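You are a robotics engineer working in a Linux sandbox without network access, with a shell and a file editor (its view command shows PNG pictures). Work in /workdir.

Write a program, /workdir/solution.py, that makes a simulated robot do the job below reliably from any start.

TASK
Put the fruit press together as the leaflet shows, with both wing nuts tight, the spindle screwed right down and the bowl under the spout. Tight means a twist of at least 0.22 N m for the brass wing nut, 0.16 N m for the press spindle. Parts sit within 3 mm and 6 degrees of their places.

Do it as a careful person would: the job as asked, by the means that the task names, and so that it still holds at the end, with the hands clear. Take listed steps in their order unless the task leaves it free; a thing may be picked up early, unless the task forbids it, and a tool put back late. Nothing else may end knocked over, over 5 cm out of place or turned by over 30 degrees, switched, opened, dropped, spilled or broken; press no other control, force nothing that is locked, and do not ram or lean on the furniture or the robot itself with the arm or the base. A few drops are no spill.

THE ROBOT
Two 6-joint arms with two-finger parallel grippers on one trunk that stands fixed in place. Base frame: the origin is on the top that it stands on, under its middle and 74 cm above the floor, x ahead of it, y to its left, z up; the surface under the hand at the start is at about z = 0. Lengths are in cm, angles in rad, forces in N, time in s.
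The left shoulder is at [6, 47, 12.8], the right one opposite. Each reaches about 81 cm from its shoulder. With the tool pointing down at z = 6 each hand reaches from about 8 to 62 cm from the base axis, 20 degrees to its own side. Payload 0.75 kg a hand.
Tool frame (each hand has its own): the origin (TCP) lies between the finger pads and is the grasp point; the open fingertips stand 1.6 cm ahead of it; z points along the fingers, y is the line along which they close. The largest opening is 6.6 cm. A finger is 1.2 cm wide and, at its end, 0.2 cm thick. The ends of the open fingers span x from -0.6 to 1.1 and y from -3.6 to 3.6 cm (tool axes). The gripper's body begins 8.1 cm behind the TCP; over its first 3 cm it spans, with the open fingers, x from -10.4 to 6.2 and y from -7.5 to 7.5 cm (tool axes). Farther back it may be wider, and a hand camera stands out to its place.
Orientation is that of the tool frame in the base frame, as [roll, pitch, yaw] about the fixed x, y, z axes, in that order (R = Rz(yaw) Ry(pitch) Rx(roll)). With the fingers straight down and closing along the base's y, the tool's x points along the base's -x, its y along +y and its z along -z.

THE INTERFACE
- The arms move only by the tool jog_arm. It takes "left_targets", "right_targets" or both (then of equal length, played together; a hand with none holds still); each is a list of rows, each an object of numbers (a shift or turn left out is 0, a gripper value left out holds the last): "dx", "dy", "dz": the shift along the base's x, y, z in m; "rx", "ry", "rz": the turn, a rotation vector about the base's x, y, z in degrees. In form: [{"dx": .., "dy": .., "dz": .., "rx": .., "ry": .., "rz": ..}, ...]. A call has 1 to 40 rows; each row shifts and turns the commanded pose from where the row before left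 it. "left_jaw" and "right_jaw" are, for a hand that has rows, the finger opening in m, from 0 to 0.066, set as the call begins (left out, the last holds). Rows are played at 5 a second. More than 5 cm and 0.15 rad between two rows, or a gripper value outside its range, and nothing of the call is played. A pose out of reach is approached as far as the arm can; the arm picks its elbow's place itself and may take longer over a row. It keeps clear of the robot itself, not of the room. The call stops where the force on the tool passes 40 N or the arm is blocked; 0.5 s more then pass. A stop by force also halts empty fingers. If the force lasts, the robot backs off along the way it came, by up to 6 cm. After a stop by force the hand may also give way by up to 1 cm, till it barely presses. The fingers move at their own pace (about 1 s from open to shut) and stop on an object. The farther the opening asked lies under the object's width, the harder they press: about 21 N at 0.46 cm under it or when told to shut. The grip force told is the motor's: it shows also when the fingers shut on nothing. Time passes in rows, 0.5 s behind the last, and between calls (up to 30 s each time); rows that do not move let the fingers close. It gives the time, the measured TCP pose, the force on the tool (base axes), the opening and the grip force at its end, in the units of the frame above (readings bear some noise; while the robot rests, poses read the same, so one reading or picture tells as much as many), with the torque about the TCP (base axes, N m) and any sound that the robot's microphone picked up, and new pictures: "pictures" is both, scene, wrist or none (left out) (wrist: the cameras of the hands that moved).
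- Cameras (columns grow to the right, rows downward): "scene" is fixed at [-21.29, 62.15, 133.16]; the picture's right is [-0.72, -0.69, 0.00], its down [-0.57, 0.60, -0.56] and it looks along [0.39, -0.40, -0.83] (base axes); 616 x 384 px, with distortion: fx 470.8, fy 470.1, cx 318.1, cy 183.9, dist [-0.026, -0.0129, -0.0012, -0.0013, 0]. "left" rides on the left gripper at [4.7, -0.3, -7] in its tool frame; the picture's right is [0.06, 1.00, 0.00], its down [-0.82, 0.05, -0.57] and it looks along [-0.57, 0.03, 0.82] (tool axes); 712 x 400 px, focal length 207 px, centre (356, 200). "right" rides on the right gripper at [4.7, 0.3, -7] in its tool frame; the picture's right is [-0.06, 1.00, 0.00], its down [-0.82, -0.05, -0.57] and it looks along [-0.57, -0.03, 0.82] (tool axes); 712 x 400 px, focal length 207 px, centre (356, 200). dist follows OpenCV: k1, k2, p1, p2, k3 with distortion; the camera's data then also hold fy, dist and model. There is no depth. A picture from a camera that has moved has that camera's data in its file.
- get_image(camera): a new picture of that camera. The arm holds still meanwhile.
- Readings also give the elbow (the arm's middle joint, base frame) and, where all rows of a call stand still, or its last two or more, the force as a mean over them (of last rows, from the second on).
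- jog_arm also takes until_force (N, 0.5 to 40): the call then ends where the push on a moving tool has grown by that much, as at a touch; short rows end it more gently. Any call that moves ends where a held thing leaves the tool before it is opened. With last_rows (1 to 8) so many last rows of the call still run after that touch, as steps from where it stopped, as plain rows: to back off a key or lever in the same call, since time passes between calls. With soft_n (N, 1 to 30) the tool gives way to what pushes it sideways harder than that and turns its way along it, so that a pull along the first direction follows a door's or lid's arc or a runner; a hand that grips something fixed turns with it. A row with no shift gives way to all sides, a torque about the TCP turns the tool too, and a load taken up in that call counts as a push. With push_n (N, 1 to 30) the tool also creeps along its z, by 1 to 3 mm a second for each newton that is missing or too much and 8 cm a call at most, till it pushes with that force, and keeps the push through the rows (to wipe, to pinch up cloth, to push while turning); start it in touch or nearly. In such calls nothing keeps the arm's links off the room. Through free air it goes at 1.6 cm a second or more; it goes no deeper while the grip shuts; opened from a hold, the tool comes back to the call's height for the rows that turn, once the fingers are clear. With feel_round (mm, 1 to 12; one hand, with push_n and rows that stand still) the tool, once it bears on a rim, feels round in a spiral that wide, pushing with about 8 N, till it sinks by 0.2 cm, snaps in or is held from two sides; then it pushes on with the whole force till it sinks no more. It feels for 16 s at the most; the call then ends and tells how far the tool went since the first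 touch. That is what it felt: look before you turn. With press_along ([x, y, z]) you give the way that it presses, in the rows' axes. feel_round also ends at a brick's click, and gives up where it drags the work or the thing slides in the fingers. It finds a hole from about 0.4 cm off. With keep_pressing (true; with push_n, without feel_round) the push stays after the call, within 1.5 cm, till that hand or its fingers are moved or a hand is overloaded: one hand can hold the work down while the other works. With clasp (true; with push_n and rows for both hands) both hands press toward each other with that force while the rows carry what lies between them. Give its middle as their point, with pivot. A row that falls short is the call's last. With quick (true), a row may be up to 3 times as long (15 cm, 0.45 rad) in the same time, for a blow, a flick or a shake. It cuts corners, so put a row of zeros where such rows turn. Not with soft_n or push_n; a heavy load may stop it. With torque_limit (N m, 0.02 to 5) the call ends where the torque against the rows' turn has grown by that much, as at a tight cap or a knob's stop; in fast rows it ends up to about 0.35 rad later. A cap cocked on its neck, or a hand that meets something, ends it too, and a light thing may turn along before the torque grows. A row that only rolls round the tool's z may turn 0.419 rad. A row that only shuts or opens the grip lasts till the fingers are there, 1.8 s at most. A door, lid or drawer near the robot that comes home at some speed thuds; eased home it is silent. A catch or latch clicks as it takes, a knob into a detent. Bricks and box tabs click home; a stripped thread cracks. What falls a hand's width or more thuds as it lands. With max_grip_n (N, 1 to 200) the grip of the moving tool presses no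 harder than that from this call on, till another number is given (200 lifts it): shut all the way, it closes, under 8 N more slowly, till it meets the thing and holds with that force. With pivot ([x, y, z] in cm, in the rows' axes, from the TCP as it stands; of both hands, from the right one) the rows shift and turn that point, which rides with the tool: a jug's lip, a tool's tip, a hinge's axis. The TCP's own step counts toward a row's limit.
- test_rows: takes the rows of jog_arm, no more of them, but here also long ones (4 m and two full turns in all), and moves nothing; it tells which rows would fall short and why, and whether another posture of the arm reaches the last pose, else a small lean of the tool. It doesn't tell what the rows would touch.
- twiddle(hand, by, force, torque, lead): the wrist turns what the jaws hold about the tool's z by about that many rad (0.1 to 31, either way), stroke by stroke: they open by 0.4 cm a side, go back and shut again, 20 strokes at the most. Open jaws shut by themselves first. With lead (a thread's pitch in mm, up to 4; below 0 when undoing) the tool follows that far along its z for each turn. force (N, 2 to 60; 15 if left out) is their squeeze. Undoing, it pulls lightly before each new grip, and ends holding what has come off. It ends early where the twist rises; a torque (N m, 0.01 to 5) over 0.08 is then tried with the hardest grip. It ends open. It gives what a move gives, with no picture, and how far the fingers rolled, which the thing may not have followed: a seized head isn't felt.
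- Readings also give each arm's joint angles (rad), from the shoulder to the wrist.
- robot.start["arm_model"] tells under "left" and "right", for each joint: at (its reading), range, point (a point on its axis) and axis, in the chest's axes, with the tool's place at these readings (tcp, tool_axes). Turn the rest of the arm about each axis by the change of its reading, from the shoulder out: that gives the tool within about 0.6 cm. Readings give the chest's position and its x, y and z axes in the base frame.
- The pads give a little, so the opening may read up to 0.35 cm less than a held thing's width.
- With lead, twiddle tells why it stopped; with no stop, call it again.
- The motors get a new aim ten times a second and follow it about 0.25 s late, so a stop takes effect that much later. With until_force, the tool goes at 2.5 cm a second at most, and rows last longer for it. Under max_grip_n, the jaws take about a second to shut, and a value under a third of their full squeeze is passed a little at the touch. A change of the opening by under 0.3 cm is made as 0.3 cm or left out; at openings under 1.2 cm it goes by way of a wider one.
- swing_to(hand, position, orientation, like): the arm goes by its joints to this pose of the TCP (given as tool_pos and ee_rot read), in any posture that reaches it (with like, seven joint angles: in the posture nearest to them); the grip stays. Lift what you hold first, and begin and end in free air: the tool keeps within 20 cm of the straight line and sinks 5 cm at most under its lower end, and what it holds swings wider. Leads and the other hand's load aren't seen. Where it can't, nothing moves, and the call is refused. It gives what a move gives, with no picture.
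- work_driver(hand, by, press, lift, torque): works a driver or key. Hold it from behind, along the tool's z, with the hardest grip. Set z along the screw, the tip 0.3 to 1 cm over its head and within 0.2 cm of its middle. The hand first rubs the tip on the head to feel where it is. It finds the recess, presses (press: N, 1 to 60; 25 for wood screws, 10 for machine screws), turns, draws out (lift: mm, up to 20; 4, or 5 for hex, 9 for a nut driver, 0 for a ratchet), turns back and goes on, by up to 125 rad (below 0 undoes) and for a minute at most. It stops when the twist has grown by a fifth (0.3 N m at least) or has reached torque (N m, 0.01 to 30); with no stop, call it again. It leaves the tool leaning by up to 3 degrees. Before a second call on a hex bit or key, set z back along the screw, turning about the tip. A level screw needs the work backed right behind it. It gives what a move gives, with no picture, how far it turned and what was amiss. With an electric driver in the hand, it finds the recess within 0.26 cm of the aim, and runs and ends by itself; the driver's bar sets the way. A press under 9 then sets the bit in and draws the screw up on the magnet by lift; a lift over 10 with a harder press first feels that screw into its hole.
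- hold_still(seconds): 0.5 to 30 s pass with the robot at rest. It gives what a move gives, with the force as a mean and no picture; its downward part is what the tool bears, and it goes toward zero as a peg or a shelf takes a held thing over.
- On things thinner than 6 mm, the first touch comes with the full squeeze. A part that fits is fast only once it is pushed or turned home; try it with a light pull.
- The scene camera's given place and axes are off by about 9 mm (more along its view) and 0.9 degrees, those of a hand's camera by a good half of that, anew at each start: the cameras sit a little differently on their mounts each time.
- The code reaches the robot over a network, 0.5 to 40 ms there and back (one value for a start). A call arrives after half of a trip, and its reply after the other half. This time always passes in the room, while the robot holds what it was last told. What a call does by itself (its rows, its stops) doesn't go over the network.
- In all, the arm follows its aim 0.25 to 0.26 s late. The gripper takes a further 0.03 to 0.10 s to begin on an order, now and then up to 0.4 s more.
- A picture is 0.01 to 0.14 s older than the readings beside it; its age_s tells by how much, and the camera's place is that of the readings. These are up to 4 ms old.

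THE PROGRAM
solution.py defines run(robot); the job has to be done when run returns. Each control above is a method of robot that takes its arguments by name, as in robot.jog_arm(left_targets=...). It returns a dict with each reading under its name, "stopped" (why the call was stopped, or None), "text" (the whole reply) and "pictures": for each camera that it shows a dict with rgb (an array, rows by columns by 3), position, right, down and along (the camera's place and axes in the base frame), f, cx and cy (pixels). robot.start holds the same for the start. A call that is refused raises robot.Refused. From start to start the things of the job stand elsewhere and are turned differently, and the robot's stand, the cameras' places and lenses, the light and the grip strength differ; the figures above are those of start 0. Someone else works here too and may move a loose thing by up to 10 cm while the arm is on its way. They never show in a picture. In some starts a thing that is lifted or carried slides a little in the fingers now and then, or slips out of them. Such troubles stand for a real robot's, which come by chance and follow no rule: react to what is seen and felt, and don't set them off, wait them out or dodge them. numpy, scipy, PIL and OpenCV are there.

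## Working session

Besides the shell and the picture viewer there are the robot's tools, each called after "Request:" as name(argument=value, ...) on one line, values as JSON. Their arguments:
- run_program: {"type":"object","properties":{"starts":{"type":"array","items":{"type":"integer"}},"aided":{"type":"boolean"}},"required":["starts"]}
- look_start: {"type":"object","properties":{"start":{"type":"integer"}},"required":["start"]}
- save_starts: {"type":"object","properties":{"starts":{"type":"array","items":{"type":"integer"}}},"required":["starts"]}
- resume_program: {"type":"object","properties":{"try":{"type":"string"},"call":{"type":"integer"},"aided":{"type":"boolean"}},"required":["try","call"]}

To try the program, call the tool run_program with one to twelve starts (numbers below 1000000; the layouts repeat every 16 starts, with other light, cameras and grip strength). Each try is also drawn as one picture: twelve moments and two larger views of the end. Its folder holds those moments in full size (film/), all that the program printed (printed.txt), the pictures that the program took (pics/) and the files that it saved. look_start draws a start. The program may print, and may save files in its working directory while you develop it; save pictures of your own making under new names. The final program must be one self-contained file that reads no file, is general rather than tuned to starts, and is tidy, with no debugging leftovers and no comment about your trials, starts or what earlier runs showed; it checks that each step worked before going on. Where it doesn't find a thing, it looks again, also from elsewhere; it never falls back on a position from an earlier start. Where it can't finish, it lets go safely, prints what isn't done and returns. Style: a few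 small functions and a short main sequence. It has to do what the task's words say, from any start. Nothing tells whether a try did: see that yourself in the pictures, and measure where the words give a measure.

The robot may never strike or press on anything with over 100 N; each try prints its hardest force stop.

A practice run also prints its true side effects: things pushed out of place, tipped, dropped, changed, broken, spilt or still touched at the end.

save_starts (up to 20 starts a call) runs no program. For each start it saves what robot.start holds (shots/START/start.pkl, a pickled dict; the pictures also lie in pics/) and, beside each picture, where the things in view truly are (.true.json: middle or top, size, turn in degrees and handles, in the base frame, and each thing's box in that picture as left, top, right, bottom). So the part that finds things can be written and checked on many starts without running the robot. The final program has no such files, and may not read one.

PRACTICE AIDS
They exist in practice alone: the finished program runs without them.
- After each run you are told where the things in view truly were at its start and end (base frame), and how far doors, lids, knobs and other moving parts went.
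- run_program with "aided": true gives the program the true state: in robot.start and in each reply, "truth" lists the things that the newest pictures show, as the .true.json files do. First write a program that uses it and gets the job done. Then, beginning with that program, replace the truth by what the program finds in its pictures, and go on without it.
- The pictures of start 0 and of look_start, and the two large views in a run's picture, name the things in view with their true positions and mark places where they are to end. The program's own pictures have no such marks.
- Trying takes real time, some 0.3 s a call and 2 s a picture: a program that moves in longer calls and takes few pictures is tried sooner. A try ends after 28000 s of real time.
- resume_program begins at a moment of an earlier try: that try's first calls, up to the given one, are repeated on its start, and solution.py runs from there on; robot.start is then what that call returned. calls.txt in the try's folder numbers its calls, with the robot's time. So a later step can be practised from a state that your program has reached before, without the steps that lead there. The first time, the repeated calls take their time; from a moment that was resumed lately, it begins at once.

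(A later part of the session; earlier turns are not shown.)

```bash
cd /workdir/dev; cat sight.py plan.py
```

```text
from arm import *
from scipy.optimize import least_squares

# ---------------------------------------------------------------- finding things


class Chart:
    """What views show of level planes over a window of the table, as seen from above."""

    def __init__(self, views, xs, ys, cell=0.3):
        self.views, self.cell, self.layers = views, cell, {}
        self.xy = np.moveaxis(np.mgrid[xs[0]:xs[1]:cell, ys[0]:ys[1]:cell], 0, -1)

    def layer(self, z):
        """The mean and the highest chances of each stuff at height z, and how well it was seen."""
        if z not in self.layers:
            pts = np.dstack([self.xy, np.full(self.xy.shape[:2], z)]).reshape(-1, 3)
            total, top, seen = np.zeros((len(pts), 9), np.float32), np.zeros((len(pts), 9), np.float32), np.zeros(len(pts))
            for view in self.views:
                uv, far = view.pixels(pts), np.linalg.norm(pts - view.T[:3, 3], axis=1)
                k = np.nonzero(view.shows(uv) & (far < 2.6 * (view.T[2, 3] - z)))[0]
                chance, weight = view.chance(uv[k]), (view.T[2, 3] - z) ** 2 * (6 / far[k]) ** 4
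                total[k] += chance * weight[:, None]
                top[k], seen[k] = np.maximum(top[k], chance), seen[k] + weight
            mean = (total + 0.003) / (seen[:, None] + 0.01)
            self.layers[z] = [a.reshape(*self.xy.shape[:2], -1).astype(np.float32) for a in (mean, top, seen)]
        return self.layers[z]

    def stencil(self, shape, rest):
        """The heights and stuffs of a thing's upper faces, and a margin round it."""
        n = int((np.linalg.norm(put(rest, shape.corners)[:, :2], axis=1).max() + 2) / self.cell)
        xy = np.mgrid[-n:n + 1, -n:n + 1].reshape(2, -1).T * self.cell
        eye, rays = np.array([0, 0, 800.0]), unit(np.c_[xy, np.full(len(xy), -800)])
        far, stuff = shape.cast(put(inv(rest), eye), rays @ rest[:3, :3])
        z, stuff = np.rint(800 + far * rays[:, 2] - 0.3).reshape(2 * n + 1, -1) + 0.3, stuff.reshape(2 * n + 1, -1)
        gap = cv2.distanceTransform((stuff == ANY).astype(np.uint8), cv2.DIST_L2, 3) * self.cell
        patches = [(h, s, (z == h) & (stuff == s)) for h, s in set(zip(z[stuff > 0], stuff[stuff > 0]))]
        return patches, (gap > 0.4) & (gap < 1.6)

    def search(self, shape, rest, yaws, count=3, around=(GREEN,), ground=0.0):
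        """The likeliest poses of a thing that lies as in rest, with their scores."""
        patches, margin = self.stencil(shape, rest)
        shares = np.sqrt([p[2].sum() for p in patches])
        free = self.layer(ground)[1][..., around].max(-1)
        best, heading = np.zeros(free.shape), np.zeros(free.shape)
        for yaw in yaws:
            M = cv2.getRotationMatrix2D((len(margin) // 2,) * 2, yaw, 1)

            def cover(image, patch):
                patch = cv2.warpAffine(patch.astype(np.float32), M, margin.shape)
                return cv2.filter2D(image, -1, patch / patch.sum(), borderType=cv2.BORDER_CONSTANT)

            own = sum(share * np.sqrt(abs(cover(self.layer(z)[0][..., stuff], patch)))
                      for share, (z, stuff, patch) in zip(shares / shares.sum(), patches))
            score = own ** 2 * (0.15 + 0.85 * cover(free, margin) ** 2)
            heading, best = np.where(score > best, yaw, heading), np.maximum(score, best)
        found = []
        for _ in range(count):
            i = np.unravel_index(best.argmax(), best.shape)
            found.append((best[i], at(*self.xy[i], 0, heading[i]) @ rest))
            best[np.linalg.norm(self.xy - self.xy[i], axis=2) < 3] = 0
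        return found


def on_table(T, x):
    """T shifted over the table and turned about its upright."""
    return pose(T[:3, 3] + [x[0], x[1], 0], spin(2, x[2])[:3, :3] @ T[:3, :3])


def finger_terms(views, cals):
    terms = []
    for view in views:
        if not hasattr(view, 'bare'):
            view.bare, view.fingers = copy.copy(view), fingers(view.width)
            view.bare.blind = np.zeros_like(view.blind)
        terms.append((view.bare, view.arm.mount @ nudge(cals[view.arm][6:12]), view.fingers, np.eye(4), ()))
    return terms


def fit_mount(arm, views):
    """Find how the camera sits on the gripper from the outlines of the fingers."""
    def terms(x):
        return finger_terms(views, {arm: np.r_[np.zeros(6), x]})

    arm.cal[6:12], tally = adjust(terms, arm.cal[6:12], CAL_SIGMA[6:12], (24, 16, 10, 6, 4, 3))
    for view in views:
        arm.mask(view)
    return tally[:, 1].sum() / tally[:, 0].sum()


def find_press(arms, views):
    """The rough pose of the press, and the arms' joint offsets that make all views agree on it."""
    marks = np.array([[0, 0, 7], [MAT, 0, BOARD], [-5, POST, BOARD], [-5, -POST, BOARD]])
    sights = []
    for view in views:
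        chart = Chart([view], (5, 80), (-50, 50), 0.6)
        score, T = chart.search(SHAPES['press'], np.eye(4), range(-60, 61, 5), 1, (GREEN, RED))[0]
        uv = view.pixels(put(T, marks))
        if view.shows(uv[:2]).all() and view.chance(uv[:2], [RED, WOOD]).min() > 0.3:
            sights.append((view, uv, T, score))
    if any(sum(s[0].arm is arm for s in sights) < 1 for arm in arms):
        return None
    start = np.median([[*T[:2, 3], np.radians(yaw_of(T))] for _, _, T, _ in sights], 0)

    def misses(x):
        out = [(x[3:] / np.tile(CAL_SIGMA[:6], 2))]
        for view, uv, _, score in sights:
            k = 3 + 6 * arms.index(view.arm)
            view.T = view.arm.camera(view.q, np.r_[x[k:k + 6], view.arm.cal[6:]])
            out.append((view.pixels(put(on_table(np.eye(4), x), marks)) - uv).ravel() / 6)
        return np.concatenate(out)

    x = least_squares(misses, np.r_[start, np.zeros(12)], loss='soft_l1', x_scale='jac').x
    for k, arm in enumerate(arms):
        arm.cal[:6] = x[3 + 6 * k:9 + 6 * k]
    return on_table(np.eye(4), x)


def calibrate(arms, views, things, reaches):
    """Fit the arms' errors and the places of things to all views at once."""
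    n = len(CAL_SIGMA)
    pairs = [(view, k) for view in views for k, thing in enumerate(things)
             if np.linalg.norm(thing.T[:3, 3] - view.T[:3, 3]) < 55]
    hands = [view for arm in arms for view in [v for v in views if v.arm is arm][:4]]

    def terms(x):
        cals = {arm: x[k * n:(k + 1) * n] for k, arm in enumerate(arms)}
        bodies = [(thing.shape, on_table(thing.T, d)) for thing, d in zip(things, x[2 * n:].reshape(-1, 3))]
        cameras = {view: view.arm.camera(view.q, cals[view.arm]) for view in views}
        return [(view, cameras[view], *bodies[k], [TABLE, *bodies[:k], *bodies[k + 1:]])
                for view, k in pairs] + finger_terms(hands, cals)

    x = np.concatenate([arm.cal for arm in arms] + [np.zeros(3 * len(things))])
    x, tally = adjust(terms, x, np.r_[CAL_SIGMA, CAL_SIGMA, np.tile([3, 3, 0.2], len(things))], reaches)
    for k, arm in enumerate(arms):
        arm.cal = x[k * n:(k + 1) * n]
    for view in views:
        view.arm.mask(view)
    for thing, d in zip(things, x[2 * n:].reshape(-1, 3)):
        thing.T = on_table(thing.T, d)
    return tally[:len(pairs), 1].sum() / tally[:len(pairs), 0].sum()


def fit(views, shape, T, sigma, others=(), pivot=None, reaches=(8, 5, 3, 3)):
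    """A pose refined within sigma (along and about the axes of pivot), and the share of its edges that were seen."""
    pivot = pose(put(T, shape.corners.mean(0))) if pivot is None else pivot
    cameras, rest = [view.T for view in views], inv(pivot) @ T

    def terms(x):
        return [(view, camera, shape, pivot @ nudge(x) @ rest, [TABLE, *others]) for view, camera in zip(views, cameras)]

    x, tally = adjust(terms, np.zeros(6), sigma, reaches)
    return pivot @ nudge(x) @ rest, tally[:, 1].sum() / (tally[:, 0].sum() + 3)


def nearest(views, p, count=4):
    seeing = [view for view in views if view.shows(view.pixels(p), 8)]
    return sorted(seeing, key=lambda view: np.linalg.norm(view.T[:3, 3] - p))[:count]


UPRIGHT, LYING = np.eye(4), at(-4, 0, 1.1) @ turn('y', 90) @ turn('z', 90)
RESTS = dict(  # how each thing may rest, the turn after which it looks the same, and the step of the search
    staves=[(UPRIGHT, 180, 5)], stave=[(UPRIGHT, 180, 10)],
    stand=[(UPRIGHT, 90, 10)], grid=[(UPRIGHT, 180, 10)], plate=[(UPRIGHT, 1, 1)],
    block=[(UPRIGHT, 90, 10)], hoop=[(UPRIGHT, 45, 5)], beam=[(UPRIGHT, 180, 3)], nut=[(UPRIGHT, 180, 15)],
    bowl=[(UPRIGHT, 1, 1)], spindle=[(LYING, 360, 10), (UPRIGHT, 180, 10)])
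ON_TABLE = (1, 1, 0.001, 0.0001, 0.0001, 0.2)


def find(kind, chart, known):
    """The best sighting of a thing that isn't among the known ones, or None."""
    best, merit = None, 0.1
    others = [thing.body for thing in known]
    for rest, period, step in RESTS[kind]:
        around = (GREEN, WOOD) if kind == 'spindle' else (GREEN,)
        for score, T in chart.search(SHAPES[kind], rest, range(0, period, step), 6, around):
            thing = Thing(kind, T)
            if any(k.covers(thing.middle) for k in known if k.kind != 'stand'):
                continue
            sigma = (1, 1, 0.001, 0.03, 0.03, 0.2) if kind == 'spindle' else ON_TABLE
            thing.T, support = fit(nearest(chart.views, thing.middle), thing.shape, T, sigma, others)
            if support > 0.36 and score * support ** 2 > merit:
                best, merit = thing, score * support ** 2
    return best


def table_extent(views):
    """The spans of the green table top in x and y."""
    chart = Chart(views, (-10, 95), (-95, 95), 0.6)
    green = cv2.erode((chart.layer(0.0)[1][..., GREEN] > 0.95).astype(np.uint8), np.ones((7, 7), np.uint8))
    xy = chart.xy[(green.sum(1) > 20)[:, None] & (green.sum(0) > 12)]
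    return np.c_[xy.min(0) - 1.8, xy.max(0) + 1.8]


def find_leaflet(chart):
    """The pose of the leaflet's foot."""
    T = chart.search(SHAPES['sheet'], UPRIGHT, range(-30, 31, 2), 1)[0][1]
    views = nearest(chart.views, T[:3, 3], 5)
    fits = [fit(views, SHAPES['page'], T @ at(0, y), (1.5, 3, 0.001, 0.0001, 0.03, 0.06), pivot=T @ at(0, y),
                reaches=(20, 12, 6, 3)) for y in range(-12, 13, 4)]
    T = max(fits, key=lambda found: found[1])[0]
    return at(*T[:2, 3], 0, yaw_of(T))
import itertools
from collections import namedtuple
from sight import *
from scipy.sparse.csgraph import dijkstra

# ---------------------------------------------------------------- keeping clear


class Room:
    """A map of heights that tells how near a point comes to anything."""
    CELL, CORNER = 0.2, np.array([-20.0, -100.0])
    STEPS = np.array([0, 1, 2, 4, 6, 9, 13, 18, 25, 35])

    def __init__(self, bodies, extent):
        height = np.zeros((600, 1000), np.float32)
        for corners in sorted((put(T, s['corners']) for shape, T in bodies for s in shape.solids),
                              key=lambda c: c[:, 2].max()):
            ji = np.rint((corners[:, :2] - self.CORNER)[:, ::-1] / self.CELL * 16).astype(np.int32)
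            cv2.fillConvexPoly(height, cv2.convexHull(ji), float(corners[:, 2].max()), shift=4)
        back, right = ((np.array([extent[0, 1] + 0.5, extent[1, 0] - 4]) - self.CORNER) / self.CELL).astype(int)
        height[back:], height[:, :max(right, 0)] = 200, 200
        layers = [height]
        for grow in np.diff(self.STEPS):
            layers.append(cv2.dilate(layers[-1], cv2.getStructuringElement(cv2.MORPH_ELLIPSE, (2 * grow + 1,) * 2)))
        self.layers = np.stack(layers, -1)

    def gap(self, pts):
        ij = np.clip(np.rint((pts[..., :2] - self.CORNER) / self.CELL).astype(int), 0, [599, 999])
        above = pts[..., 2:].astype(np.float32) - self.layers[ij[..., 0], ij[..., 1]]
        return np.minimum(above, (self.STEPS * self.CELL + 0.05).astype(np.float32)).max(-1)


def lattice(xs, ys, zs, step):
    """Points on the faces of a box."""
    axes = [np.linspace(*s, int(np.ceil(abs(s[1] - s[0]) / step)) + 1) for s in (xs, ys, zs)]
    pts = np.stack(np.meshgrid(*axes), -1).reshape(-1, 3)
    return pts[((pts == pts.min(0)) | (pts == pts.max(0))).any(1)]


def finger_points(width):
    rim = [np.r_[s, (s + np.roll(s, 1, 0))[::2] / 2] for s in (FINGER_TIP + [0, 0, 0.15], FINGER_ROOT)]
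    pts = np.vstack([rim[0] + share * (rim[1] - rim[0]) for share in (0, 0.1, 0.22, 0.36, 0.52, 0.72, 1)])
    pts = pts + [0, width / 2, 0]
    return np.r_[pts, pts * [1, -1, 1]]


def gripper_points(width):
    roots = lattice((-2.3, 3), (width / 2 + 0.6, width / 2 + 3.2), (-4.8, -7.5), 2.7)
    return np.r_[roots, roots * [1, -1, 1], lattice((-3.4, 6), (-7.4, 7.4), (-8.3, -11.5), 2.5),
                 lattice((-10.8, -4), (-2.7, 2.7), (-9.7, -14.5), 2.8), lattice((-3.5, 3.5), (-3.5, 3.5), (-14, -21), 3.6)]


def part_points(shape):
    ends = shape.edges[shape.edges[:, 12] > 0, :6]
    pts = np.vstack([shape.corners] + [np.linspace(e[:3], e[3:], int(np.linalg.norm(e[3:] - e[:3]) / 0.8) + 2) for e in ends])
    return pts[np.unique(np.rint(pts / 0.9), axis=0, return_index=True)[1]]


def clearance(room, arm, q, width, load=None):
    """How near the fingers, and the rest with what they hold, come to the room at these joint readings."""
    _, fore, tool = links(arm.shoulder + arm.cal[12:15], q + arm.error(q, arm.cal))

    def gap(T, pts):
        return room.gap(np.einsum('nij,kj->nki', T[:, :3, :3], pts) + T[:, None, :3, 3]).min(1)

    rest = np.minimum(gap(tool, gripper_points(width)) - 0.6, gap(fore, np.c_[np.zeros((6, 2)), 6 * np.arange(6)]) - 4)
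    tips = gap(tool, finger_points(width))
    return np.minimum(tips, rest) if load is None else np.minimum(np.minimum(tips, rest), gap(tool, load))


def route(room, arm, goal, width, load):
    """A roomy way to the goal: joint readings, and the least clearance of each leg. None if there is none."""
    ends = np.array([arm.q, goal])
    nodes = [ends]
    for T in arm.place(ends):
        home = np.r_[unit((arm.shoulder - T[:3, 3])[:2]), 0]
        aside = np.cross(home, [0, 0, 1])
        shifts = [[0, 0, up] + back * home for up, back in ((2, 0), (5, 0), (10, 0), (4, 3), (9, 4), (14, 9), (20, 16))]
        shifts += [-d * T[:3, 2] for d in (3, 7, 13)] + [[0, 0, 2] + 3 * d for d in (aside, -aside, home, -home)]
        nodes.append(arm.solve(np.array([pose(shift) @ T for shift in shifts])))
    nodes.append([[waist, -0.15, 1.45, 0, 1.5, roll] for waist, roll in ends[:, [0, 5]]])
    nodes = np.vstack(nodes)
    free = clearance(room, arm, nodes, width, load)
    nodes = nodes[(np.arange(len(nodes)) < 2) | reachable(nodes) & (free > 0.3)]
    length = np.linalg.norm((nodes[:, None] - nodes) * [45, 45, 35, 15, 20, 10], axis=2) + 1.5
    cost, least = length.copy(), {}
    while True:
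        before = dijkstra(cost, indices=0, return_predecessors=True)[1]
        way = [1]
        while way[0] > 0:
            way.insert(0, before[way[0]])
        if way[0] < 0:
            return None
        legs = list(zip(way, way[1:]))
        if all(leg in least for leg in legs):
            return [(nodes[b], least[a, b]) for a, b in legs]
        for a, b in set(legs) - set(least):
            gaps = clearance(room, arm, np.linspace(nodes[a], nodes[b], int(length[a, b] / 0.8) + 3), width, load)
            floor = min([0.3] + [free[k] - 0.1 for k in (a, b) if k < 2])
            least[a, b] = least[b, a] = gaps.min()
            crowding = 1 + 12 * np.mean(np.clip(1 - gaps / 3, 0, 1) ** 2)
            cost[a, b] = cost[b, a] = length[a, b] * crowding if gaps.min() > floor else np.inf


# ---------------------------------------------------------------- choosing how to take a part

PAD = np.array([0.28, 0, 1.15])
TILTS = (-8, 0, 8, 16, 24, 32, 40, 48, 56)
Grip = namedtuple('Grip', 'T width opening cost')


def grips(low, yaws, width, opening, turns=(0,), tilts=TILTS, cost=0.0, rest=UPRIGHT, best=6):
    """Tool poses in a part's frame that bring the fingertips down to the point low, the part lying as in rest."""
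    found = []
    for turned, yaw, tilt in itertools.product(turns, yaws, tilts):
        p = np.add(low, [0, 0, 0.55 * np.cos(np.radians(tilt)) + 0.57 * abs(np.sin(np.radians(tilt)))])
        T = at(yaw=turned) @ inv(rest) @ aimed(p, yaw, tilt) @ pose(-PAD)
        found.append(Grip(T, width, opening, cost + ((tilt - best) / 25) ** 2))
    return found


GRIPS = dict(
    grid=grips((0, 0, 0.45), (0, 180), 1.4, 3.2),
    plate=grips((0, 0, 1.8), range(0, 360, 15), 3.14, 5.4),
    block=grips((0, 0, 0.5), range(0, 360, 90), 4.6, 6.4),
    stave=grips((0, 0, 6), (90, 270), 1.2, 2.6) + grips((0, 1.1, 6), (90, 270), 1.2, 2.6, (0, 180), cost=0.7)
    + grips((0, 0, 6.3), (0, 180), 4.4, 5.2, cost=1.5),
    hoop=grips((7.28, 0, 0.75), (90, 270), 1.15, 2.8, range(0, 360, 45), TILTS[:4]),
    beam=grips((0, 0, 0.25), (0, 180), 3, 4.8) + grips((3, 0, 0.25), (0, 180), 3, 4.8, (0, 180), cost=1.5),
    nut=grips((0, 0, 0.25), (0, 180), 1.84, 3.4),
    spindle=grips((0, 0, 5.1), (0, 180), 2.2, 3.8)
    + grips((-0.9, 0, 0.3), (180,), 1.4, 2.6, (0, 180), (-8, 0, 10, 20, 28, 36), 0, LYING, 28)
    + grips((-0.9, 0, 0.3), (0,), 1.4, 2.6, (0, 180), (8, 0, -10, -20, -28, -36), 0.5, LYING, -28)
    + sum((grips((2.2, y, 0.4), (90, 270), 1.2, 2.6, (0, 180), (-10, 5, 20), 4, LYING) for y in (-2.2, 2.2)), []),
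    bowl=grips((0, 0, 1.4), range(0, 360, 15), 5.5, 6.6))
LIFT = dict(grid=2, plate=2, block=1.5, stave=3, hoop=2, beam=3.8, nut=1.2, spindle=1.5, bowl=0.5)
BACK = 2.8


def effort(room, arm, kind, poses, chosen):
    """What it costs to hold a part at each pose (rows) by each chosen grip (columns); inf where it can't be done."""
    cost = np.full((len(poses), len(chosen)), np.inf)
    for k, grip in enumerate(chosen):
        tools = np.array(poses) @ grip.T
        q = arm.solve(np.stack([tools, at(z=LIFT[kind]) @ tools, tools @ at(z=-BACK)]))
        ok = reachable(q, 0.3).all(0) & (tools[:, 2, 2] < 0.05)
        if ok.any():
            q = q[:, ok]
            gap = [clearance(room, arm, row, grip.opening) for row in q]
            strain = np.clip(span(q).max(0) - REACH + 3, 0, 3) ** 2 / 6 + np.clip(abs(q[0, :, 5]) - 1.9, 0, 1)
            crowding = 2 * np.clip(1 - np.minimum(gap[1], gap[2]) / 1.5, 0, 1) ** 2
            hand = np.einsum('nij,kj->nki', tools[ok, :3, :3], gripper_points(grip.opening)) + tools[ok, None, :3, 3]
            cramp = 2.5 * np.clip(13.5 - np.linalg.norm(hand - [*arm.shoulder[:2], 8], axis=2).min(1), 0, 3)
            cost[ok, k] = np.where(np.min(gap, 0) > 0.1, strain + crowding + cramp, np.inf)
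    return cost


def stopovers(room, shape, rest, yaws):
    """Poses on the table in front of the robot in which a thing can be set down with room round it."""
    free = cv2.distanceTransform((room.layers[..., 0] <= 0).astype(np.uint8), cv2.DIST_L2, 5) * room.CELL
    spots, pts, found = np.mgrid[12:50:1.5, -39:40:1.5].reshape(2, -1).T, part_points(shape), []
    for yaw in yaws:
        i, j = np.rint((spots[:, None] + put(at(yaw=yaw) @ rest, pts)[:, :2] - room.CORNER) / room.CELL).astype(int).T
        gap = free[i, j].min(0)
        merit = [np.minimum(gap, 7) - 0.12 * np.hypot(*((spots - (22, y)) * (1, 2)).T) for y in (0, -15, 15, -30, 30)]
        best = {np.where(gap > 1.5, m, -99).argmax() for m in merit}
        found += [at(*spots[k], 0, yaw) @ rest for k in best if gap[k] > 1.5]
    return found


def hops(room, arms, thing, goals, stops, shunned=()):
    """The cheapest way to one of the goals, by way of stops: its cost and its first arm, grip and pose's index."""
    poses, chosen = [thing.T, *goals, *stops], GRIPS[thing.kind]
    cost = np.hstack([effort(room, arm, thing.kind, poses, chosen) for arm in arms])
    extra = np.array([4 + grip.cost + sum(1.5 * (g.width == grip.width) + 3 * (abs(g.T - grip.T)[:3, :3].max() < 0.3)
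                                          for a, g in shunned if a is arm) for arm in arms for grip in chosen])
    total, before = dijkstra([(row + cost + extra).min(1) for row in cost], indices=0, return_predecessors=True)
    k = 1 + total[1:1 + len(goals)].argmin()
    best = total[k]
    while before[k] > 0:
        k = before[k]
    option = (cost[0] + cost[k] + extra).argmin()
    return best, arms[option // len(chosen)], chosen[option % len(chosen)], k - 1
```

```bash
cd /workdir/dev; cat hands.py
```

```text
from plan import *
from dbg import *  # dev

# ---------------------------------------------------------------- the work bench: looking, taking, setting down

SURVEY = (((24, 56, 30), 10, 0), ((43, 52, 29), 0, 8), ((38, 30, 30), -25, 12), ((14, 28, 30), -50, 0),
          ((16, 8, 29), -10, 15), ((28, 12, 30), -55, 15), ((38, 20, 29), -85, 20))
SECOND_SURVEY = (((20, 16, 30), -30, 22), ((24, 26, 32), -65, 25), ((36, 8, 30), -35, 14), ((46, 28, 30), -10, 24),
                 ((42, 60, 30), 35, 12), ((22, 62, 32), 70, 0), ((12, 22, 32), -110, 0), ((30, 40, 34), -15, -8))
KINDS = ('staves', 'stand', 'grid', 'plate', 'block', 'hoop', 'beam', 'nut', 'nut', 'bowl', 'spindle')
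PRESS_PLAY = (0.3, 0.3, 0.3, 0.008, 0.008, 0.008)
NEW_GRASP = np.array([0.1, 0.1, 0.15, 0.02, 0.012, 0.02])
SLID_GRASP = np.array([0.03, 0.03, 0.6, 0.02, 0.08, 0.02])
ANY_GRASP = np.array([0.5, 0.15, 0.5, 0.06, 0.1, 0.04])


class Bench:
    def __init__(self, robot):
        self.link = Link(robot)
        self.arms = [Arm(self.link, name) for name in ('left', 'right')]
        self.things, self.press, self.extent = [], None, None

    def all(self, kind):
        return [thing for thing in self.things if thing.kind == kind]

    def others(self, *without):
        return [thing for thing in self.things if thing not in without and thing.kind not in ('mast', 'leaflet')]

    def bodies(self, *without):
        return [thing.body for thing in self.others(*without)]

    def room(self, *without):
        return Room([thing.body for thing in self.things if thing not in without], self.extent)

    def home(self, arm):
        return aimed((24, arm.side * 49, 30), 0)

    def tour(self, stops):
        """Pictures from high above everything, by one arm after the other."""
        views = []
        for arm in self.arms:
            arm.sweep([arm.solve(self.home(arm))], jaw=6.6)
        for arm in self.arms:
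            for (x, y, z), yaw, tilt in stops:
                arm.sweep([arm.solve(aimed((x, arm.side * y, z), arm.side * yaw, tilt))], hold=2, pictures='wrist')
                views.append(arm.view())
            arm.sweep([arm.solve(self.home(arm))])
        return views

    def survey(self):
        """Learn the arms' errors and where everything is."""
        views, missing = [], ['press']
        for stops in (SURVEY, SECOND_SURVEY):
            views += self.tour(stops)
            for arm in self.arms:
                fit_mount(arm, [view for view in views if view.arm is arm][:4])
            T = find_press(self.arms, views)
            if T is None:
                continue
            self.press = Thing('press', T)
            self.things, missing = [self.press], []
            if calibrate(self.arms, views, self.things, (12, 8, 6, 4, 3)) < 0.45:
                missing = ['press']
                continue
            self.extent = table_extent(views)
            chart = Chart(views, (-4, self.extent[0, 1]), self.extent[1])
            for kind in KINDS:
                thing = find(kind, chart, self.things)
                self.things.append(thing) if thing else missing.append(kind)
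            if not missing:
                break
        if missing:
            raise Mishap('not found: ' + ', '.join(missing))
        calibrate(self.arms, views, self.things, (6, 4, 3, 3))
        rack = self.all('staves')[0]
        self.things.remove(rack)
        self.things += [Thing('rack', rack.T), Thing('leaflet', find_leaflet(chart)), Thing('mast', UPRIGHT)]
        self.things += [Thing('stave', rack.T @ slot) for slot in SLOTS]

    def overlook(self, p, spare=None):
        """Pictures of a point's surroundings from above, from as many sides as the arms reach."""
        views = []
        for arm in self.arms:
            away = np.degrees(np.arctan2(*(p - arm.shoulder)[1::-1]))
            for side in (-1, 1):
                poses = [aimed(put(at(*p[:2], 0, away), (-back, 8 * side, 28)), away - 20 * side, tilt)
                         for back, tilt in ((6, 0), (10, 12), (16, 25))]
                q = arm.solve(np.array(poses))
                good = reachable(q, 0.5) & (clearance(self.room(spare), arm, q, 6.6) > 1.5)
                if good.any():
                    self.travel(arm, poses[good.argmax()], spare, 6.6)
                    views.append(arm.look())
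        return views

    def relocate(self, thing):
        """Look for a thing round where it was last seen, then all over the table."""
        views, (x, y, _) = self.overlook(thing.middle, thing), thing.middle
        if self.press.covers(thing.middle):
            for view in views:
                view.T = self.press.T @ inv(self.sight(view)) @ view.T
            T, support = fit(views, thing.shape, thing.T, (0.6, 0.6, 0.6, 0.1, 0.1, 0.1), self.bodies(thing))
            note('RELOCATE on press', thing.kind, support, change(thing.T, T), truth(thing))  # dev
            if support > 0.42:
                thing.T = T
                return
        found = views and find(thing.kind, Chart(views, (x - 24, x + 24), (y - 24, y + 24)), self.others(thing))
        for stops in (SURVEY, SECOND_SURVEY):
            if not found:
                self.go_home(thing)
                views += self.tour(stops)
                found = find(thing.kind, Chart(views, (-4, self.extent[0, 1]), self.extent[1]), self.others(thing))
        note('RELOCATE', thing.kind, thing.middle, found and (found.middle, found.T[:3, 2]), truth(found or thing))  # dev
        if not found:
            raise Mishap(f'the {thing.kind} is lost')
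        thing.T = found.T

    def go_home(self, spare=None, but=None):
        for arm in self.arms:
            if arm is not but and np.linalg.norm((arm.tool - self.home(arm))[:3, 3]) > 6:
                self.go(arm, self.home(arm), spare)

    def travel(self, arm, T, spare=None, jaw=None):
        """Bring the tool to T by a way that touches nothing (but spare), the other arm out of the way."""
        self.go_home(spare, arm)
        self.go(arm, T, spare, jaw)

    def go(self, arm, T, spare=None, jaw=None):
        load = put(arm.grasp, part_points(arm.held.shape)) if arm.held else None
        goal = arm.solve(T)
        legs = reachable(goal, -0.5) and route(self.room(arm.held, spare), arm, goal, max(arm.width, jaw or 0), load)
        if not legs:
            raise Mishap('no free way')
        starts = [arm.q] + [q for q, _ in legs]
        path = [arm.spaced([a, b], np.clip(1.6 * gap, 0.7, 4)) for a, (b, gap) in zip(starts, legs)]
        note('travel', arm.name, [round(float(g), 1) for _, g in legs], sum(map(len, path)))  # dev
        self.check(arm.play(np.vstack(path), jaw=jaw))

    def check(self, stopped):
        if stopped:
            raise Mishap(stopped)

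    def spot(self, arm, thing, reaches=(16, 10, 6, 3, 3)):
        """Look at a thing from near by and correct its pose; returns how it appears from here."""
        view = arm.look()
        lean = 0.03 if thing.kind == 'spindle' else 0.008
        T, support = fit([view], thing.shape, thing.T, (1, 1, 0.15, lean, lean, 0.2), self.bodies(thing), reaches=reaches)
        note('spot', thing.kind, support, change(thing.T, T))  # dev
        show(view, [(thing.shape, T)], self.bodies(thing))  # dev
        if support < 0.35:
            raise Mishap(f'the {thing.kind} is not where it was')
        thing.T = on_table(thing.T, [*(T - thing.T)[:2, 3], step_of(T @ inv(thing.T))[5]])
        return T

    def take(self, arm, thing, grip):
        """Grasp a thing and lift it clear."""
        starts = [thing.T @ grip.T @ at(z=-back) for back in (8, 6, 4, BACK)]
        q = arm.solve(np.array(starts))
        roomy = reachable(q) & (clearance(self.room(), arm, q, 6.6) > 0.8)
        self.travel(arm, starts[roomy.argmax() if roomy.any() else -1], jaw=6.6 if roomy.any() else grip.opening)
        T = self.spot(arm, thing) @ grip.T
        self.check(arm.slide(T @ at(z=-BACK), 1.2, jaw=grip.opening, hold=3))
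        seen = self.spot(arm, thing, (8, 5, 3, 3))
        T = at(z=max(0, (thing.T - seen)[2, 3])) @ seen @ grip.T
        arm.settle(T @ at(z=0.2 - BACK), within=0.1)
        self.check(arm.slide(T @ at(z=-0.4), 0.6))
        arrived = arm.settle(T, within=0.1, tries=3) < 0.5
        note('at grasp', change(T, arm.tool), arm.force)  # dev
        if arm.force[2] > 8:
            arm.slide(at(z=0.15) @ arm.tool)
        if arrived:
            arm.play([], hold=1, jaw=0)
            arm.play([], hold=2)
        note('width', arm.width)  # dev
        if not -0.5 < arm.width - grip.width < 0.3:
            arm.play([], hold=4, jaw=grip.opening)
            arm.slide(T @ at(z=-BACK))
            raise Mishap(f'the fingers missed the {thing.kind}')
        off = step_of(inv(arm.tool @ pose(PAD)) @ seen @ grip.T @ pose(PAD))
        arm.grasp = pose(PAD) @ nudge(off * [1, 0, 1, 0, 1, 0]) @ inv(grip.T @ pose(PAD))
        arm.held, arm.grip, arm.origin = thing, grip, thing.T
        self.check(arm.slide(at(z=LIFT[thing.kind]) @ T, 0.6))
        self.inspect(arm, NEW_GRASP)

    def inspect(self, arm, play=NEW_GRASP / 5):
        """Look how the held thing sits in the fingers, where it may have slid; returns the view."""
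        view, tool, thing = arm.look(), arm.tool, arm.held
        pads = tool @ pose(PAD) @ spin(1, np.arctan2(-tool[2, 0], -tool[2, 2]))

        def attempt(drop, sigma, doubt):
            T, support = fit([view], thing.shape, at(z=-drop) @ tool @ arm.grasp, sigma, self.bodies(thing), pads,
                             (14, 9, 5, 3, 3) if doubt else (6, 4, 3))
            return T, support - doubt

        fits = [attempt(0, play, 0), attempt(0, SLID_GRASP, 0.03), attempt(0.7, SLID_GRASP, 0.03), attempt(0.3, ANY_GRASP, 0.1)]
        T, support = max(fits, key=lambda found: found[1])
        note('held' if T is fits[0][0] else 'SLID', np.array([f[1] for f in fits]), change(np.eye(4), inv(pads) @ T @ inv(tool @ arm.grasp) @ pads), hang(arm))  # dev
        show(view, [(thing.shape, T)], self.bodies(thing))  # dev
        if support < 0.25 or not arm.holds:
            raise Mishap(f'the {thing.kind} is not in the fingers as it should be')
        arm.grasp, thing.T = inv(tool) @ T, T
        return view

    def sight(self, view):
        """Where the press appears in a view, which shows the small errors of the arm's present posture."""
        T, support = fit([view], self.press.shape, self.press.T, PRESS_PLAY, self.bodies(self.press),
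                         self.press.T @ at(z=10), (10, 6, 3, 3))
        note('press', support, change(self.press.T @ at(z=10), T @ at(z=10)))  # dev
        show(view, [(self.press.shape, T)] + [a.held.body for a in self.arms if a.held], self.bodies(self.press))  # dev
        return T if support > 0.3 else self.press.T

    def hover(self, arm, goal, tries=4):
        """Line the held thing up with a pose."""
        T, foot = goal @ inv(arm.grasp), arm.grasp[:3, 3]
        if not reachable(arm.solve(T), -0.5):
            raise Mishap('out of reach')
        if np.linalg.norm(put(arm.tool, foot) - put(T, foot)) > 0.3:
            self.check(arm.slide(T, 0.5))
        arm.settle(T, foot, tries=tries, lever=max(3, arm.held.shape.corners[:, 0].max()))
        note('hover', change(goal, arm.tool @ arm.grasp), truth(arm.held, self.press))  # dev

    def lower(self, arm, T, heights):
        """Bring the held thing straight down to T by way of these heights over it; False if it sticks."""
        for height in heights:
            self.check(arm.slide(at(z=height) @ T @ inv(arm.grasp), 0.3))
            note('lower', height, change(T, arm.tool @ arm.grasp), arm.force, truth(arm.held, self.press))  # dev
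            if (arm.tool @ arm.grasp)[2, 3] - T[2, 3] > max(height, 0) + 0.35:
                return False
        return True

    def release(self, arm):
        """Open the fingers and draw them back."""
        arm.held.T, arm.held = arm.tool @ arm.grasp, None
        arm.play([], hold=5, jaw=arm.grip.opening)
        self.check(arm.slide(arm.tool @ at(z=-BACK), 0.7))

    def set_down(self, arm, T, look=True):
        """Put the held thing on the table."""
        thing = arm.held
        self.travel(arm, at(z=2) @ T @ inv(arm.grasp))
        if look:
            self.inspect(arm)
        self.hover(arm, at(z=0.5 if look else 1.5) @ T, 1)
        self.lower(arm, T, [-0.1] if look else [0.9, 0.4, -0.1])
        self.release(arm)
        thing.T = T
        self.spot(arm, thing)

    def put_away(self, arm):
        """Put the held thing down where there is room, if need be where it came from."""
        thing, room = arm.held, self.room(arm.held)
        stops = stopovers(room, thing.shape, RESTS[thing.kind][0][0], range(0, 360, 20)) + [arm.origin]
        cost = effort(room, arm, thing.kind, stops, [arm.grip._replace(T=inv(arm.grasp))])[:, 0]
        cost += [np.linalg.norm((T @ inv(arm.grasp) - arm.tool)[:3]) / 20 for T in stops]
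        cost[-1] = min(cost[-1] + 5, 99)
        for k in cost.argsort()[:3]:
            try:
                return self.set_down(arm, stops[k], look=k == cost.argmin())
            except Mishap:
                if not (arm.held and arm.holds):
                    raise

    def recover(self, thing):
        """After a mishap: empty the hands and find the thing again."""
        for arm in self.arms:
            if arm.held:
                arm.play([], hold=3)
                thing.T = arm.tool @ arm.grasp
                if arm.holds:
                    try:
                        return self.put_away(arm)
                    except Mishap:
                        pass
                arm.held = None
                arm.slide(at(z=2) @ arm.tool)
        self.relocate(thing)

    def measure(self, arm, thing, guesses, play=(0.4, 0.4, 0.4, 0.06, 0.06, 0.1)):
        """Look at a thing on the press; its pose and the guesses at it are in the press's frame."""
        view = arm.look()
        seen = self.sight(view)
        T, support = max((fit([view], thing.shape, seen @ guess, play, self.bodies(thing), reaches=(12, 8, 5, 3, 3))
                          for guess in guesses), key=lambda found: found[1])
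        note('measure', thing.kind, support, (inv(seen) @ T)[:3, 3], yaw_of(inv(seen) @ T), np.degrees(np.arccos(T[2, 2])), truth(thing, self.press))  # dev
        show(view, [(thing.shape, T), (self.press.shape, seen)], self.bodies(thing, self.press))  # dev
        if support < 0.3:
            raise Mishap(f'the {thing.kind} is not where it was put')
        thing.T = self.press.T @ inv(seen) @ T
        return inv(seen) @ T
```

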